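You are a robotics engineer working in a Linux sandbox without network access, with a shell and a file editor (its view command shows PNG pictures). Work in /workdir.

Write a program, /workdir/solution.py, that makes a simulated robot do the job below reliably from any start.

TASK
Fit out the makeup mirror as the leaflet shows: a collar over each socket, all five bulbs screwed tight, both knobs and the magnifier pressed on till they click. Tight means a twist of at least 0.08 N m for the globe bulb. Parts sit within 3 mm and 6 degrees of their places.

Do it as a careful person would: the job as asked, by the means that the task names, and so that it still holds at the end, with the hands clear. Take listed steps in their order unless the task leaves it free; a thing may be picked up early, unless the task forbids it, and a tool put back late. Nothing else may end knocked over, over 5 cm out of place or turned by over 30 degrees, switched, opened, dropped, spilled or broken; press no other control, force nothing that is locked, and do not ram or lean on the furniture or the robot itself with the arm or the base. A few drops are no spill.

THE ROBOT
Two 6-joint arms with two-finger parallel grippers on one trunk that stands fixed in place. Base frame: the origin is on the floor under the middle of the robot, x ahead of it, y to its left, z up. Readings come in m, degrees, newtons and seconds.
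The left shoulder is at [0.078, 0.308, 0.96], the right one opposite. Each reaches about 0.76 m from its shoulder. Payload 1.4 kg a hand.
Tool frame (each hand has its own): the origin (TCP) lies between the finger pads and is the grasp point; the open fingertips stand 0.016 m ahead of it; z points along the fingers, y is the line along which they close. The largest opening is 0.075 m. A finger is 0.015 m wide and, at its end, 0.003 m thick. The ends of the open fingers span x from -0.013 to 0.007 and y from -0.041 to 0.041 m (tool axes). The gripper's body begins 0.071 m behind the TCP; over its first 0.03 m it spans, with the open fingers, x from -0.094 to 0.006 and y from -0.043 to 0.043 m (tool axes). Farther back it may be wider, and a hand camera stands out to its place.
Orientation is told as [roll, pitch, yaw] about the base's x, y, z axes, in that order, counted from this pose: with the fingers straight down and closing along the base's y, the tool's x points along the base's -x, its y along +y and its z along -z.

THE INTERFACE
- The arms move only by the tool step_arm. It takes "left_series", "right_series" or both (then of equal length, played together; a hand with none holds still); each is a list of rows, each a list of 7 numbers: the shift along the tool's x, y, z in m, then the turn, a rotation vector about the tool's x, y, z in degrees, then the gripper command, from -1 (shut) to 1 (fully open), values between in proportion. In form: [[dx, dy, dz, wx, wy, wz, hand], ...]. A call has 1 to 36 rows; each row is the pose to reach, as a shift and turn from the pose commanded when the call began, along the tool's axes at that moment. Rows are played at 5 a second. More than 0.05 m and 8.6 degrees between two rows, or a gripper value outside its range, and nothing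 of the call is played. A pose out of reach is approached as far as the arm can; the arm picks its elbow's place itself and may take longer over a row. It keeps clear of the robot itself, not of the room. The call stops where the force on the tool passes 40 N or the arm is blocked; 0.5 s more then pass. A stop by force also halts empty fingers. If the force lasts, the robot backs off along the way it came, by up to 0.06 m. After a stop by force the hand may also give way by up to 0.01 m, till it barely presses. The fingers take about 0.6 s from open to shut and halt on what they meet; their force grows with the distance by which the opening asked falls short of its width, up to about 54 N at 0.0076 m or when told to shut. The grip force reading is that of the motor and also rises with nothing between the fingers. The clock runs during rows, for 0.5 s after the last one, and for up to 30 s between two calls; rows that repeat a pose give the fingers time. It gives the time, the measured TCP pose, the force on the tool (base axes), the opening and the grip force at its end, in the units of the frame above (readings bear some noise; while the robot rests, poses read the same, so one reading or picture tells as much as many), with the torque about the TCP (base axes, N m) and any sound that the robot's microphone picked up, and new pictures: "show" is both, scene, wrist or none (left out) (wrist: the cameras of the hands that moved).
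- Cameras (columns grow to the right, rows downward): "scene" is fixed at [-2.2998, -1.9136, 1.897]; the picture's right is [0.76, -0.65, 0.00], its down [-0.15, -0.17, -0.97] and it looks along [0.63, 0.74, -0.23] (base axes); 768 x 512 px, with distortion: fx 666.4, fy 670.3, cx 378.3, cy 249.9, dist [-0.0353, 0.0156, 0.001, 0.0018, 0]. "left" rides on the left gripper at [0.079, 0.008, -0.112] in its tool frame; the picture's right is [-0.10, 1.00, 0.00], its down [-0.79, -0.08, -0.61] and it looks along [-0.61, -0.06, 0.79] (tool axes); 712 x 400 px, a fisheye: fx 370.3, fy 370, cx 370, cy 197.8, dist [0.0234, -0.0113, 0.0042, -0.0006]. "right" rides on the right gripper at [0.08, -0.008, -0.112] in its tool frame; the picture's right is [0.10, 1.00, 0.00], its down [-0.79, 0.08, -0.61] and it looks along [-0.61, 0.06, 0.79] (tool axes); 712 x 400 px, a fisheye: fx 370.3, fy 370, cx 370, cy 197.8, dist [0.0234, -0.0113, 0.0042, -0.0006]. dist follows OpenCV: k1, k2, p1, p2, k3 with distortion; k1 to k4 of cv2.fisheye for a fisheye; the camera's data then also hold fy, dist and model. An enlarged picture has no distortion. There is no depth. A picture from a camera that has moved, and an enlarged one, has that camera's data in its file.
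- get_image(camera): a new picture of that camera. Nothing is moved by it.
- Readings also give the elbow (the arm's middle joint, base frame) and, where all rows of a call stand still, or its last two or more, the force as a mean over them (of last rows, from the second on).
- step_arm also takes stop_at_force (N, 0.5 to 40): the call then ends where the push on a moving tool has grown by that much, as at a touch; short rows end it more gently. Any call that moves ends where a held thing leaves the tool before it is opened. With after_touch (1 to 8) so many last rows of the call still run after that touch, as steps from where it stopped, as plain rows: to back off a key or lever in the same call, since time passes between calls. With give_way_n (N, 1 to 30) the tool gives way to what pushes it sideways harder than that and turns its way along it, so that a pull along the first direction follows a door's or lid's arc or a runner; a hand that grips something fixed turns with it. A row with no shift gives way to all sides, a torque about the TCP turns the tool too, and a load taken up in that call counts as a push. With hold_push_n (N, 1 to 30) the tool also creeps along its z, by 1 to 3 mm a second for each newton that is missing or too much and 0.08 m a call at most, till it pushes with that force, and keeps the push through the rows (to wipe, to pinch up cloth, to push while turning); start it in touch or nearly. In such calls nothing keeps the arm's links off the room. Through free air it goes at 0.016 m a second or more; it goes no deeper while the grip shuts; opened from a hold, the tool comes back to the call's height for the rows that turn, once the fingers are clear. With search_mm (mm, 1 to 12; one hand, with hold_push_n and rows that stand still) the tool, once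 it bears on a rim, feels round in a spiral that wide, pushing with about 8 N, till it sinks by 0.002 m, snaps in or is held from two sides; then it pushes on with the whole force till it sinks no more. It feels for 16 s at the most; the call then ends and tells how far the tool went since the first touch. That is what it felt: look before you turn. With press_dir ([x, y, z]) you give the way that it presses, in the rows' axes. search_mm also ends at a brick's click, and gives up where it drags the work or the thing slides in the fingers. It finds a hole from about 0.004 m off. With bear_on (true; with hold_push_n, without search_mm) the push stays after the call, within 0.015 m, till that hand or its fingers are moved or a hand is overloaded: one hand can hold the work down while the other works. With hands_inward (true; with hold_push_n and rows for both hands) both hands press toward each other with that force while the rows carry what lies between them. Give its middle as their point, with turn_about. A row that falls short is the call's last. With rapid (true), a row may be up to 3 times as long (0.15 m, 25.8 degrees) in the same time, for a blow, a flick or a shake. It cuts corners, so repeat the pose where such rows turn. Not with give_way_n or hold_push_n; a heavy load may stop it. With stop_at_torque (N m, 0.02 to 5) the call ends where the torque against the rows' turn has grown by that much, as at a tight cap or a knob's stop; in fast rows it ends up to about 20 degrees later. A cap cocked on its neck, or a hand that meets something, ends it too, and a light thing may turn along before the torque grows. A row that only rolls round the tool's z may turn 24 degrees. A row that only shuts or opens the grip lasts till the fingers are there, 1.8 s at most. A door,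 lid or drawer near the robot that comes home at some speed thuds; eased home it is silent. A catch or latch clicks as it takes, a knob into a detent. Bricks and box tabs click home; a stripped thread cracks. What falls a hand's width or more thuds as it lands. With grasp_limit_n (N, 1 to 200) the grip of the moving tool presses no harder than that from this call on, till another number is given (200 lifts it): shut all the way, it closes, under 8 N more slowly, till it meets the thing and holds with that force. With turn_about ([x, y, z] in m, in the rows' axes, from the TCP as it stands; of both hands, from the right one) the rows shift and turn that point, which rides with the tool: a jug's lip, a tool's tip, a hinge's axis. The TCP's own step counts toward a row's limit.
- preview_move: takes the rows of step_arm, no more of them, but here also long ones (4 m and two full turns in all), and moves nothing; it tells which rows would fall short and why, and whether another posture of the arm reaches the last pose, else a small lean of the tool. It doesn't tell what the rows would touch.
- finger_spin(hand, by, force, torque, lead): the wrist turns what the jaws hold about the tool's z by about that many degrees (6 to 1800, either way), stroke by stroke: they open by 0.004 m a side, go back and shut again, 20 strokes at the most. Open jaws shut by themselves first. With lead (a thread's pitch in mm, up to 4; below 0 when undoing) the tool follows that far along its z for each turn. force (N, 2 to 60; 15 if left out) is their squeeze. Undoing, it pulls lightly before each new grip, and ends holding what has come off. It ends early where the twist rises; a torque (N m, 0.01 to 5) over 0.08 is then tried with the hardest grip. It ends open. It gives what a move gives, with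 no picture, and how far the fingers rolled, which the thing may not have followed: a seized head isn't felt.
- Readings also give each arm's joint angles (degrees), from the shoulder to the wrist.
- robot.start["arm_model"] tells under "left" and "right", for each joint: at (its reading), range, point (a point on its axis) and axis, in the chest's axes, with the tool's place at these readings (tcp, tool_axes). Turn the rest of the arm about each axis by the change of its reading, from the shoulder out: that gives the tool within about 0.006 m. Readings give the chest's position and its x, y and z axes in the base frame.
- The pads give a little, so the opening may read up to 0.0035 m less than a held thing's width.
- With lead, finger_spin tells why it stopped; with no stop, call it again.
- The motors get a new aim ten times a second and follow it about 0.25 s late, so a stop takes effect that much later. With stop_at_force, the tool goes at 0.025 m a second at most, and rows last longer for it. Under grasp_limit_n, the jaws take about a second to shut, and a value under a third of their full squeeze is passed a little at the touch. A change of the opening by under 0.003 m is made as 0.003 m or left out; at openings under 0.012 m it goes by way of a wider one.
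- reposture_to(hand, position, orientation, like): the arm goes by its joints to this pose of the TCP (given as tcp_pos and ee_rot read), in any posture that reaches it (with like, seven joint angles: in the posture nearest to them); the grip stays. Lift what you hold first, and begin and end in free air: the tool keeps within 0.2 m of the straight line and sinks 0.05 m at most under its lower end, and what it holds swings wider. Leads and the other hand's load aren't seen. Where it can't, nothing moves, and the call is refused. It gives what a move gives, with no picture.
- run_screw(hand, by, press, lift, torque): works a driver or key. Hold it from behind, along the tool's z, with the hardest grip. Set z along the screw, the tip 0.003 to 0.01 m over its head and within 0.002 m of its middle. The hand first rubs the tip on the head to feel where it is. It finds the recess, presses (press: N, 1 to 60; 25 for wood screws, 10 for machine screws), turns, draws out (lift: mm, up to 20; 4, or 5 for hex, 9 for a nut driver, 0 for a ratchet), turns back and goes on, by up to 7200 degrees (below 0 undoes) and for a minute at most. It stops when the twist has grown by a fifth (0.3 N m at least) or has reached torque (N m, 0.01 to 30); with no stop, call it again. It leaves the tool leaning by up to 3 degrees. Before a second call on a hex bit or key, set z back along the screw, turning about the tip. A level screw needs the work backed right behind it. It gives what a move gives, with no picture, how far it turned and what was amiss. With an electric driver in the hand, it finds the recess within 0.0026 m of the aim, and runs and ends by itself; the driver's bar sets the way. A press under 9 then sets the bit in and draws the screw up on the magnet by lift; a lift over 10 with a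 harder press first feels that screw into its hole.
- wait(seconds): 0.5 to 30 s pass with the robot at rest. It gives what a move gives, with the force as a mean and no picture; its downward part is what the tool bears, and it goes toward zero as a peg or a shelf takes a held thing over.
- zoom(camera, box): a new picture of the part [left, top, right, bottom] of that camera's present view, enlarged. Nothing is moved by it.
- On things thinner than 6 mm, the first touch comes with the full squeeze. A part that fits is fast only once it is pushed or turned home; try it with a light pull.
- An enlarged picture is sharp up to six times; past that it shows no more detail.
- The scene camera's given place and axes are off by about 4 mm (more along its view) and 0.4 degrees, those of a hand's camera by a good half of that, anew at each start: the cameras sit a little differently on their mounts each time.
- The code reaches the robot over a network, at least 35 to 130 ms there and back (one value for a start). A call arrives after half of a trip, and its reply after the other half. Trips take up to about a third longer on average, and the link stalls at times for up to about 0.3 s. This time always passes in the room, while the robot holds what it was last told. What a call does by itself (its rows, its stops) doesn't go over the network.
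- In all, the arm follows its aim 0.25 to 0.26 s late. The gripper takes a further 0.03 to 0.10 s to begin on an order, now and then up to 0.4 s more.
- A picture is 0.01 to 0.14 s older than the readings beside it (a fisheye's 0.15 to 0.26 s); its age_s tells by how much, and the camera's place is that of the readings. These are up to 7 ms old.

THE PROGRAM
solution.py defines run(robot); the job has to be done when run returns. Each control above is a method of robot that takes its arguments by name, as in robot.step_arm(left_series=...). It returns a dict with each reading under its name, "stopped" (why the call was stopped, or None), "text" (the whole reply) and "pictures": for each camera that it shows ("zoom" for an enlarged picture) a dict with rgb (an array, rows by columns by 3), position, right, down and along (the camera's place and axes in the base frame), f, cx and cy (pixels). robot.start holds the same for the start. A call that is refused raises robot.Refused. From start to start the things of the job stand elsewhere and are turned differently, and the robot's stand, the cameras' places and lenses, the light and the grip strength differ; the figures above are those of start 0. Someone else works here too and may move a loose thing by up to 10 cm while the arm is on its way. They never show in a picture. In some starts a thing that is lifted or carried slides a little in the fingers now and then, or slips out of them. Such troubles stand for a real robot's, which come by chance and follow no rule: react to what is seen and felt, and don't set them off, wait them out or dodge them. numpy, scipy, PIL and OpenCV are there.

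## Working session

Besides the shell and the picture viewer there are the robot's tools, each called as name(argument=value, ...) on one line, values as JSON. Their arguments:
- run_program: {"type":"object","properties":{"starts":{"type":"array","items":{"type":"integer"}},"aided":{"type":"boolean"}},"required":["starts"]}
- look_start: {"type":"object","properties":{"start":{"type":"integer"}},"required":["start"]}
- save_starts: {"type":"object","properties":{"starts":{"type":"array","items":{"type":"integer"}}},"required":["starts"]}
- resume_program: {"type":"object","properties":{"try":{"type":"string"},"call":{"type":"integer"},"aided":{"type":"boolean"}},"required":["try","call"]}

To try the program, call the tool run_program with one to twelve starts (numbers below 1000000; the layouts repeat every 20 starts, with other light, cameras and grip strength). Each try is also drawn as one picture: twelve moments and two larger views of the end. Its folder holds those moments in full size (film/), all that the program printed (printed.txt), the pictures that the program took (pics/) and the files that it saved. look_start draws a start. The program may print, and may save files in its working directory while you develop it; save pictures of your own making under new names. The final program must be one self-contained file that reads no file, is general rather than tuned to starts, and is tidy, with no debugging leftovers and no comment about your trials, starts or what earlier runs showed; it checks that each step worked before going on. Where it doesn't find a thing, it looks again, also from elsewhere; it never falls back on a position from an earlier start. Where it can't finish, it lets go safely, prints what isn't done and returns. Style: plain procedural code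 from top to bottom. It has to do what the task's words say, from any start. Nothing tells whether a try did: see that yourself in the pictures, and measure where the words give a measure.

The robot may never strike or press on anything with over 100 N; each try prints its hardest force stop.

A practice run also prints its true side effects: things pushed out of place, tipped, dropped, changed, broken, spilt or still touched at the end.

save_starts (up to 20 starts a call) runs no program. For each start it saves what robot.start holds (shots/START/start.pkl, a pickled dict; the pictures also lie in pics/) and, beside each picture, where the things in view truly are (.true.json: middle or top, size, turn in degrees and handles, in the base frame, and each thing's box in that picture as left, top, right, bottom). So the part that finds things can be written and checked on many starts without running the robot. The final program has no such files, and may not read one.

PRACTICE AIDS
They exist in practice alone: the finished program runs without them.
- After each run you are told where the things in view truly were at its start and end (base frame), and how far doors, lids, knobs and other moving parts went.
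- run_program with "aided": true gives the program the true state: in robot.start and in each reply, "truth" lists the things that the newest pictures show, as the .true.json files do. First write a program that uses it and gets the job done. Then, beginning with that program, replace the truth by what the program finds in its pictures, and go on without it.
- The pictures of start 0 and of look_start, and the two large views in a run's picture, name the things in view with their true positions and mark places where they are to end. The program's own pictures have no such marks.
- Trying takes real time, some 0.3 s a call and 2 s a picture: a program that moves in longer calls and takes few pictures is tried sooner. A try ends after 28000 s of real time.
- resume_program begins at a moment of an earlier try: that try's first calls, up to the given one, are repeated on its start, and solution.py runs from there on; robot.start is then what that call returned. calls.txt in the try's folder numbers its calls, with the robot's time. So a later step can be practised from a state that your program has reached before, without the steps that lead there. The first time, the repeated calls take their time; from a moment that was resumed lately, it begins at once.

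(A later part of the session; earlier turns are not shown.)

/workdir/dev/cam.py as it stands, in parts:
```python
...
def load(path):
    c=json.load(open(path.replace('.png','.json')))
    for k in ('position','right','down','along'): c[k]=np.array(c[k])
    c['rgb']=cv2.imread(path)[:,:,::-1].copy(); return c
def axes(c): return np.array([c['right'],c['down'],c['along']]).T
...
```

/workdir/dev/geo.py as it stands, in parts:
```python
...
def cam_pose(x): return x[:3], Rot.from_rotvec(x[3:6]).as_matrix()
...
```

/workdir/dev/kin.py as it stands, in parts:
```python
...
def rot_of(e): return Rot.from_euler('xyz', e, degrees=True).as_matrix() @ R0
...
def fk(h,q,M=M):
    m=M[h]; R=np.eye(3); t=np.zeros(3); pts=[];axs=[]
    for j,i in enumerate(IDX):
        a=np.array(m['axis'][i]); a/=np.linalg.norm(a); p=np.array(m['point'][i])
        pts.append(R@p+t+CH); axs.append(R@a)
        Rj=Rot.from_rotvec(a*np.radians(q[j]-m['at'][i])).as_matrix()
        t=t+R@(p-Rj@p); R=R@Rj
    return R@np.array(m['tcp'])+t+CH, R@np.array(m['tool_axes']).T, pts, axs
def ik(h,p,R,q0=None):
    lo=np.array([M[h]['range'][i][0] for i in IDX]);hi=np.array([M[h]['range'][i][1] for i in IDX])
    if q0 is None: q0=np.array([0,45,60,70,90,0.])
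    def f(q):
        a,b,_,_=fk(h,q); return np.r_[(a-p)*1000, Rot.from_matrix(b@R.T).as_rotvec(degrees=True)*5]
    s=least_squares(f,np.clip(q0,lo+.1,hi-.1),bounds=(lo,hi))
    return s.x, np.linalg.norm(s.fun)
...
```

run_program(starts=[0])

```text
start 0: the program ran to its end; ended at 73 s after 46 calls; force stops 0; side effects: none; picture: runs/010_start0/film.png
truly, at the start (base frame, m): makeup mirror frame middle [0.64, -0.01, 0.769], turned -90.0 degrees; bulb collar middle [0.475, 0.17, 0.755], turned -90.0 degrees; bulb collar middle [0.475, 0.24, 0.755], turned -90.0 degrees; bulb collar middle [0.545, 0.24, 0.755], turned -90.0 degrees; bulb collar middle [0.475, 0.31, 0.755], turned -90.0 degrees; bulb collar middle [0.545, 0.17, 0.755], turned -90.0 degrees; globe bulb middle [0.478, -0.196, 0.784], turned -90.0 degrees; globe bulb middle [0.478, -0.26, 0.784], turned -90.0 degrees; globe bulb middle [0.478, -0.324, 0.784], turned -90.0 degrees; globe bulb middle [0.542, -0.228, 0.784], turned -90.0 degrees; globe bulb middle [0.542, -0.292, 0.784], turned -90.0 degrees; dimmer knob middle [0.475, -0.395, 0.757], turned -90.0 degrees; dimmer knob middle [0.535, -0.395, 0.757], turned -90.0 degrees; round magnifier middle [0.55, 0.32, 0.757], turned -90.0 degrees; bulb holder middle [0.51, -0.26, 0.758], turned -90.0 degrees
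truly, at the end (base frame, m): makeup mirror frame middle [0.64, -0.01, 0.769], turned -90.0 degrees; bulb collar middle [0.475, 0.17, 0.755], turned -90.0 degrees; bulb collar middle [0.476, 0.24, 0.755], turned -90.0 degrees; bulb collar middle [0.546, 0.24, 0.755], turned -90.0 degrees; bulb collar middle [0.476, 0.31, 0.755], turned -90.0 degrees; bulb collar middle [0.545, 0.17, 0.755], turned -90.0 degrees; globe bulb middle [0.478, -0.196, 0.784], turned -90.0 degrees; globe bulb middle [0.478, -0.26, 0.784], turned -90.0 degrees; globe bulb middle [0.478, -0.324, 0.784], turned -90.0 degrees; globe bulb middle [0.542, -0.228, 0.784], turned -90.0 degrees; globe bulb middle [0.542, -0.292, 0.784], turned -90.0 degrees; dimmer knob middle [0.475, -0.395, 0.757], turned -90.0 degrees; dimmer knob middle [0.535, -0.395, 0.757], turned -90.0 degrees; round magnifier middle [0.591, 0.277, 0.757], turned -83.0 degrees; red t-shirt middle [0.703, 0.564, 0.784], its own corners (two of the hem, then the upper outer ends) [[0.71, 0.47, 0.743], [0.684, 0.574, 0.742], [0.831, 0.483, 0.752], [0.643, 0.495, 0.741]], the middle of its top edge [0.734, 0.674, 0.745], 12% lying open; riser shelf middle [0.646, 0.39, 0.428], turned -90.0 degrees
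```

```bash
cd /workdir; cat runs/010*/dbg.txt | cut -c1-400
```

```text
down cmd   0.0  10.0 got   1.8   0.2  17.6 -10.7 [61.7, 0.0, 55.6, 52.0] [0.8, -0.5, 1.0] [0.04, 0.01, -0.01] 4.9 None
down cmd   0.0   0.0 got   1.9   0.2   7.6 -10.6 [62.8, 0.0, 55.9, 50.8] [-0.7, -0.4, 1.6] [-0.03, 0.06, 0.01] 6.4 None
down cmd   0.0  -5.0 got   3.3   0.7   4.6 -10.9 [63.0, 0.0, 56.3, 49.8] [0.2, 0.0, 1.2] [0.0, 0.0, 0.05] 7.8 None
down cmd   0.0 -10.0 got   2.6   0.7  -0.6 -10.8 [63.4, 0.0, 56.6, 49.3] [-4.0, 0.0, 2.1] [0.01, 0.02, -0.05] 9.2 None
down cmd   0.0 -15.0 got   2.6   0.6  -0.8 -10.8 [63.4, 0.0, 56.6, 49.2] [-0.8, -0.2, 4.9] [-0.01, 0.01, -0.01] 10.5 None
down cmd   0.0 -20.0 got   2.6   0.5  -1.1 -10.8 [63.4, 0.0, 56.6, 49.2] [-3.0, -0.8, 5.7] [0.02, 0.04, 0.0] 11.9 None
down cmd   0.0 -25.0 got   2.6   0.8  -1.1 -10.8 [63.4, 0.0, 56.7, 49.1] [-0.5, 0.4, 7.8] [0.0, 0.09, -0.02] 13.2 None
down cmd   0.0 -30.0 got   2.6   0.8  -1.4 -10.8 [63.5, 0.0, 56.7, 49.1] [0.1, 0.1, 9.8] [-0.01, 0.11, -0.02] 14.6 None
down cmd   0.0 -35.0 got   2.6   0.9  -1.6 -10.8 [63.5, 0.0, 56.7, 49.1] [-1.7, 0.5, 11.1] [-0.02, 0.09, -0.02] 15.9 None
down cmd   0.0 -40.0 got   2.4   0.5  -1.9 -10.8 [63.5, 0.0, 56.7, 49.0] [-3.0, 0.1, 12.7] [0.01, 0.12, -0.03] 17.3 None
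down cmd   0.0 -40.0 got   2.4   0.5  -1.9 -10.8 [63.5, 0.0, 56.7, 49.0] [-1.8, -1.1, 11.7] [-0.03, 0.11, 0.01] 18.4 None
down cmd   0.0 -40.0 got   2.4   0.5  -1.9 -10.8 [63.5, 0.0, 56.7, 49.0] [-3.4, -0.6, 11.6] [-0.02, 0.1, 0.01] 19.6 None
down cmd   0.0 -30.0 got   2.5   0.5  -1.4 -10.8 [63.5, 0.0, 56.6, 49.1] [-4.8, -0.8, 9.0] [-0.02, 0.01, 0.01] 21.2 None
down cmd   0.0 -20.0 got   2.7   1.1  -0.7 -10.8 [63.4, 0.0, 56.6, 49.2] [-2.4, -0.4, 6.2] [0.04, 0.02, -0.02] 22.7 None
down cmd   0.0 -10.0 got   2.8   0.6  -0.3 -10.8 [63.4, 0.0, 56.5, 49.3] [-1.9, 0.8, 3.2] [0.01, -0.06, -0.03] 24.3 None
down cmd   0.0   0.0 got   0.4   0.5   0.8 -10.2 [63.4, 0.0, 56.3, 50.1] [-1.5, -0.2, -0.7] [0.0, 0.0, 0.03] 25.9 None
down cmd   0.0  10.0 got  -5.0  -0.6   1.6 -8.9 [63.3, 0.0, 56.2, 51.6] [-0.8, 0.8, -0.8] [-0.02, -0.03, -0.03] 27.4 None
down cmd   0.0  10.0 got   2.8   1.5  16.6 -28.5 [45.7, 0.0, 89.5, 16.2] [0.1, -0.3, 0.7] [0.01, 0.01, 0.01] 32.2 None
down cmd   0.0   0.0 got   3.7   0.7   7.4 -28.6 [47.0, 0.0, 89.6, 14.9] [0.1, -0.9, 0.8] [0.02, 0.06, -0.01] 33.8 None
down cmd   0.0  -5.0 got   3.5   0.1   2.3 -28.5 [47.6, 0.0, 89.8, 14.1] [0.2, 0.0, 1.0] [-0.01, 0.03, 0.0] 35.1 None
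down cmd   0.0 -10.0 got   3.0   0.9  -2.1 -28.5 [48.1, 0.0, 90.1, 13.3] [0.4, 0.7, 1.9] [0.01, 0.04, 0.03] 36.5 None
down cmd   0.0 -15.0 got   3.5   1.1  -2.8 -28.6 [48.1, 0.0, 90.1, 13.1] [-1.6, -0.5, 4.5] [-0.02, 0.09, 0.02] 37.9 None
down cmd   0.0 -20.0 got   3.4   1.4  -3.1 -28.6 [48.2, 0.0, 90.1, 13.1] [-3.0, -0.4, 7.3] [0.02, 0.07, 0.03] 39.2 None
down cmd   0.0 -25.0 got   3.4   1.5  -3.3 -28.6 [48.2, 0.0, 90.1, 13.0] [-3.5, -1.4, 8.4] [-0.01, 0.12, -0.01] 40.6 None
down cmd   0.0 -30.0 got   3.4   1.3  -3.5 -28.6 [48.2, 0.0, 90.2, 13.0] [-5.3, -1.3, 11.0] [-0.01, 0.09, -0.01] 41.9 None
down cmd   0.0 -35.0 got   3.5   1.0  -3.8 -28.6 [48.3, 0.0, 90.1, 12.9] [-6.9, -1.6, 13.0] [0.01, 0.07, 0.03] 43.3 None
down cmd   0.0 -40.0 got   3.6   0.7  -4.3 -28.6 [48.3, 0.0, 90.1, 12.9] [-10.0, -2.2, 16.2] [0.0, 0.04, 0.03] 44.6 None
down cmd   0.0 -40.0 got   3.7   0.7  -4.3 -28.6 [48.3, 0.0, 90.1, 12.9] [-11.5, -2.5, 16.9] [-0.03, 0.07, -0.03] 45.8 None
down cmd   0.0 -40.0 got   3.7   0.7  -4.3 -28.6 [48.4, 0.0, 90.1, 12.9] [-10.2, -1.6, 16.7] [0.02, 0.05, -0.02] 46.9 None
down cmd   0.0 -30.0 got   3.9   0.8  -3.4 -28.6 [48.3, 0.0, 90.1, 13.0] [-6.5, -1.2, 12.3] [0.02, 0.05, -0.05] 48.5 None
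down cmd   0.0 -20.0 got   3.6   1.3  -3.0 -28.6 [48.2, 0.0, 90.1, 13.1] [-4.0, -0.7, 7.2] [0.0, 0.0, 0.04] 50.0 None
down cmd   0.0 -10.0 got   3.7   0.8  -2.5 -28.6 [48.2, 0.0, 90.0, 13.2] [-2.2, -0.3, 2.2] [0.01, -0.07, 0.02] 51.6 None
down cmd   0.0   0.0 got   3.8   0.7  -2.1 -28.5 [48.1, 0.0, 90.0, 13.4] [-0.9, -0.6, -0.6] [0.01, 0.0, 0.02] 53.1 None
down cmd   0.0  10.0 got  -0.5   0.8   4.0 -27.7 [47.1, 0.0, 89.9, 15.3] [3.2, 0.7, -1.9] [0.01, -0.04, 0.0] 54.7 None
hold cmd   0.0  10.0 got   4.8   1.4  -1.6 -15.8 [58.3, 0.0, 67.1, 38.8] [-1.4, 0.7, 6.3] [-0.02, 0.04, 0.04] 61.3 None
[('stopped', None), ('t', 61.3), ("left joints allow a turn about the tool's z of", [120.0, -120.0])]
hold cmd   0.0  10.0 got   5.0   1.3  -2.7 -15.8 [58.5, 0.0, 67.0, 38.7] [-8.3, -1.4, 16.3] [0.01, 0.03, -0.03] 65.8 None
[('stopped', None), ('t', 65.8), ("left joints allow a turn about the tool's z of", [120.0, -120.0])]
hold cmd   0.0  10.0 got   5.2   1.6  -4.0 -15.3 [59.2, 0.0, 65.8, 39.7] [-10.8, -1.3, 25.0] [0.0, 0.08, 0.01] 70.4 None
[('stopped', None), ('t', 70.4), ("left joints allow a turn about the tool's z of", [120.0, -120.0])]
up cmd   0.0  60.0 got   5.1   1.9  -1.6 -15.3 [58.9, 0.0, 65.8, 39.9] [1.7, -0.8, 9.9] [0.02, 0.12, 0.02] 71.8 None
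touch cmd   0.0 -30.0 got   3.3   1.7  -0.1 -14.9 [58.7, 0.0, 65.9, 40.5] [0.9, -1.0, -0.5] [0.0, 0.04, 0.03] 72.9 stopped in row 3 (left hand): the force on the tool changed by as much as was asked; the commanded pose now lies on the row's line, as far along as the tool got
[('stopped', "stopped in row 3 (left hand): the force on the tool changed by as much as was asked; the commanded pose now lies on the row's line, as far along as the tool got"), ('t', 72.9), ("left joints allow a turn about the tool's z of", [120.0, -120.0]), ('stopped in row 3 (left hand)', "the force on the tool changed by as much as was asked; the commanded pose now lies on the row's line, as f
```

```bash
cd /workdir/dev; cat > t8.py <<'EOF'
from kin import *
np.set_printoptions(precision=2,suppress=True,linewidth=200)
D=pickle.load(open('/workdir/runs/010_start0/d.pkl','rb'))[:34]
X=[];Y=[]
for (pc,Rc),r in D:
    q,_=ik('left',np.array(r['left_tcp_pos']),rot_of(r['left_ee_rot'])); qc,_=ik('left',pc,Rc,q)
    p,R,pts,axs=fk('left',q); J=np.array([np.r_[np.cross(a,p-o),a] for o,a in zip(pts,axs)]).T
    tau=-J.T@np.r_[r['left_contact_force'],r['left_wrist_torque']]
    X.append(np.radians(qc-q));Y.append(tau)
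X=np.array(X);Y=np.array(Y)
for j in range(6): print(j,np.polyfit(X[:,j],Y[:,j],1),np.corrcoef(X[:,j],Y[:,j])[0,1],np.degrees(X[:,j]).std())
EOF
python3 t8.py
cat > t5.py <<'EOF'
from geo import *
from kin import fk, CH
G2,cs=pickle.load(open('ba.pkl','rb'))
cs=[c for c in cs if 'model' in c]
def true_cam(c):
    C,R=cam_pose(c['x']); return c['Rf']@C+c['pf'], c['Rf']@R
W=np.array([1000]*3+[180/np.pi*5]*3)
def tw(a,o,c): return np.r_[np.cross(a,c['position']-o),a]
for piv in ([0,0,0],[-0.044,0,-0.07],[0,0,-0.07],[-0.044,0,-0.13]):
 print(piv); ev=0
 for run in sorted(set(c['run'] for c in cs)):
  for h in ('left','right'):
    A=[];b=[]
    for c in cs:
        if c['run']!=run or c['hand']!=h: continue
        C,R=true_cam(c); e=np.r_[C-c['position'],Rot.from_matrix(R@axes(c).T).as_rotvec()]
        p,_,pts,axs=fk(c['hand'],c['q']); Rt=c['Rt']
        cols=[tw(a,o,c) for o,a in zip(pts,axs)]+[np.r_[a,0,0,0] for a in Rt.T]+[tw(a,c['pt']+Rt@piv,c) for a in Rt.T]+[np.r_[a,0,0,0] for a in np.eye(3)]
        A.append(np.array(cols).T*W[:,None]); b.append(e*W)
    n=len(A);A=np.vstack(A);b=np.concatenate(b)
    pr=np.r_[[np.radians(0.7)]*6,[0.002]*3,[np.radians(3)]*3,[0.002]*3]
    x=np.linalg.solve(A.T@A+np.diag(1/pr**2),A.T@b); r=(b-A@x).reshape(-1,6)/[1,1,1,5,5,5]; ev+=((b-A@x)**2).sum()+((x/pr)**2).sum()
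    if piv==[0,0,0] or piv==[-0.044,0,-0.07]: print(run[-6:],h[0],'dq',np.degrees(x[:6]).round(1),'mount',(x[6:9]*1000).round(1),np.degrees(x[9:12]).round(1),'base',(x[12:15]*1000).round(1),'rms',r.std(0).round(2))
 print(ev)
EOF
python3 t5.py
```

```text
0 [62.38 -0.03] 0.1815094125383058 0.039026289053156235
1 [73.96 -0.11] 0.9771962039303553 1.5905404615896492
2 [58.18  0.13] 0.5148005681793051 0.38460981488909735
3 [11.12 -0.03] 0.7107593534702208 1.6978973473792596
4 [-31.95  -0.02] -0.26234265070261 0.037079613681865846
5 [-7.79  0.01] -0.22172608908021965 0.05956951953597306
[0, 0, 0]
start0 l dq [-0.2 -0.2  0.4 -1.4 -0.3  0.3] mount [-0.4 -2.1  0.7] [ 0.  -0.4 -1. ] base [-5.   0.  -0.7] rms [0.8  0.65 0.85 0.2  0.11 0.15]
start0 r dq [ 0.1  0.1  0.1 -1.2  0.4  0.3] mount [0.2 3.2 0.3] [-0.1 -0.1  0.1] base [-6.2 -0.5 -1.3] rms [0.86 0.76 0.84 0.11 0.12 0.12]
start3 l dq [ 0.6  0.1  0.1 -2.3  1.9 -0.4] mount [ 1.6  3.  -3.6] [-0.2 -0.2  2.1] base [-9.2 -3.3  0.5] rms [0.94 0.77 0.89 0.13 0.1  0.16]
start3 r dq [ 0.3 -0.3  0.  -2.   1.   0.1] mount [ 2.9  0.2 -3.5] [-0.2 -0.3  2.1] base [-10.4  -1.6  -0.9] rms [0.62 0.76 1.01 0.21 0.12 0.13]
start4 l dq [-0.1 -0.1  0.5 -0.7 -0.9 -0.3] mount [-0.2  2.7 -0.3] [-0.2 -0.1  0.1] base [-1.4  3.2 -0.3] rms [1.   0.93 0.76 0.07 0.15 0.17]
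start4 r dq [ 0.4  0.  -0.3 -2.4  1.3 -0.1] mount [ 0.4 -1.1 -0.2] [ 0.5 -0.4  0.2] base [-10.5   1.9  -1.9] rms [0.69 0.89 0.91 0.2  0.09 0.11]
439.67280750764473
[-0.044, 0, -0.07]
start0 l dq [-0.2 -0.2  0.4 -1.4 -0.3  0.1] mount [ 0.  -1.5  0.5] [ 0.1 -0.4 -1.2] base [-5.   0.1 -0.6] rms [0.78 0.65 0.85 0.2  0.12 0.15]
start0 r dq [ 0.1  0.1  0.1 -1.2  0.5  0. ] mount [0.3 3.  0.3] [-0.1 -0.1  0.4] base [-6.2 -0.5 -1.2] rms [0.85 0.76 0.84 0.11 0.12 0.12]
start3 l dq [ 0.6  0.   0.1 -2.3  1.9 -0.1] mount [ 1.8  1.5 -3.6] [-0.2 -0.2  2.4] base [-9.3 -3.4  0.5] rms [0.93 0.73 0.91 0.13 0.1  0.16]
start3 r dq [ 0.3 -0.3  0.  -2.   1.   0.1] mount [ 3.3 -1.2 -3.6] [-0.2 -0.3  2.1] base [-10.5  -1.8  -0.9] rms [0.63 0.79 1.01 0.2  0.12 0.13]
start4 l dq [-0.1 -0.1  0.5 -0.7 -0.9 -0. ] mount [-0.   2.4 -0.4] [-0.2 -0.1  0.3] base [-1.4  3.2 -0.3] rms [1.   0.92 0.76 0.08 0.15 0.17]
start4 r dq [ 0.4 -0.  -0.3 -2.4  1.3 -0. ] mount [ 0.8 -0.7 -0.4] [ 0.5 -0.4  0.1] base [-10.6   1.9  -1.9] rms [0.7  0.87 0.91 0.2  0.09 0.11]
437.26085011124536
[0, 0, -0.07]
439.4170274335619
[-0.044, 0, -0.13]
437.50738204906764
```

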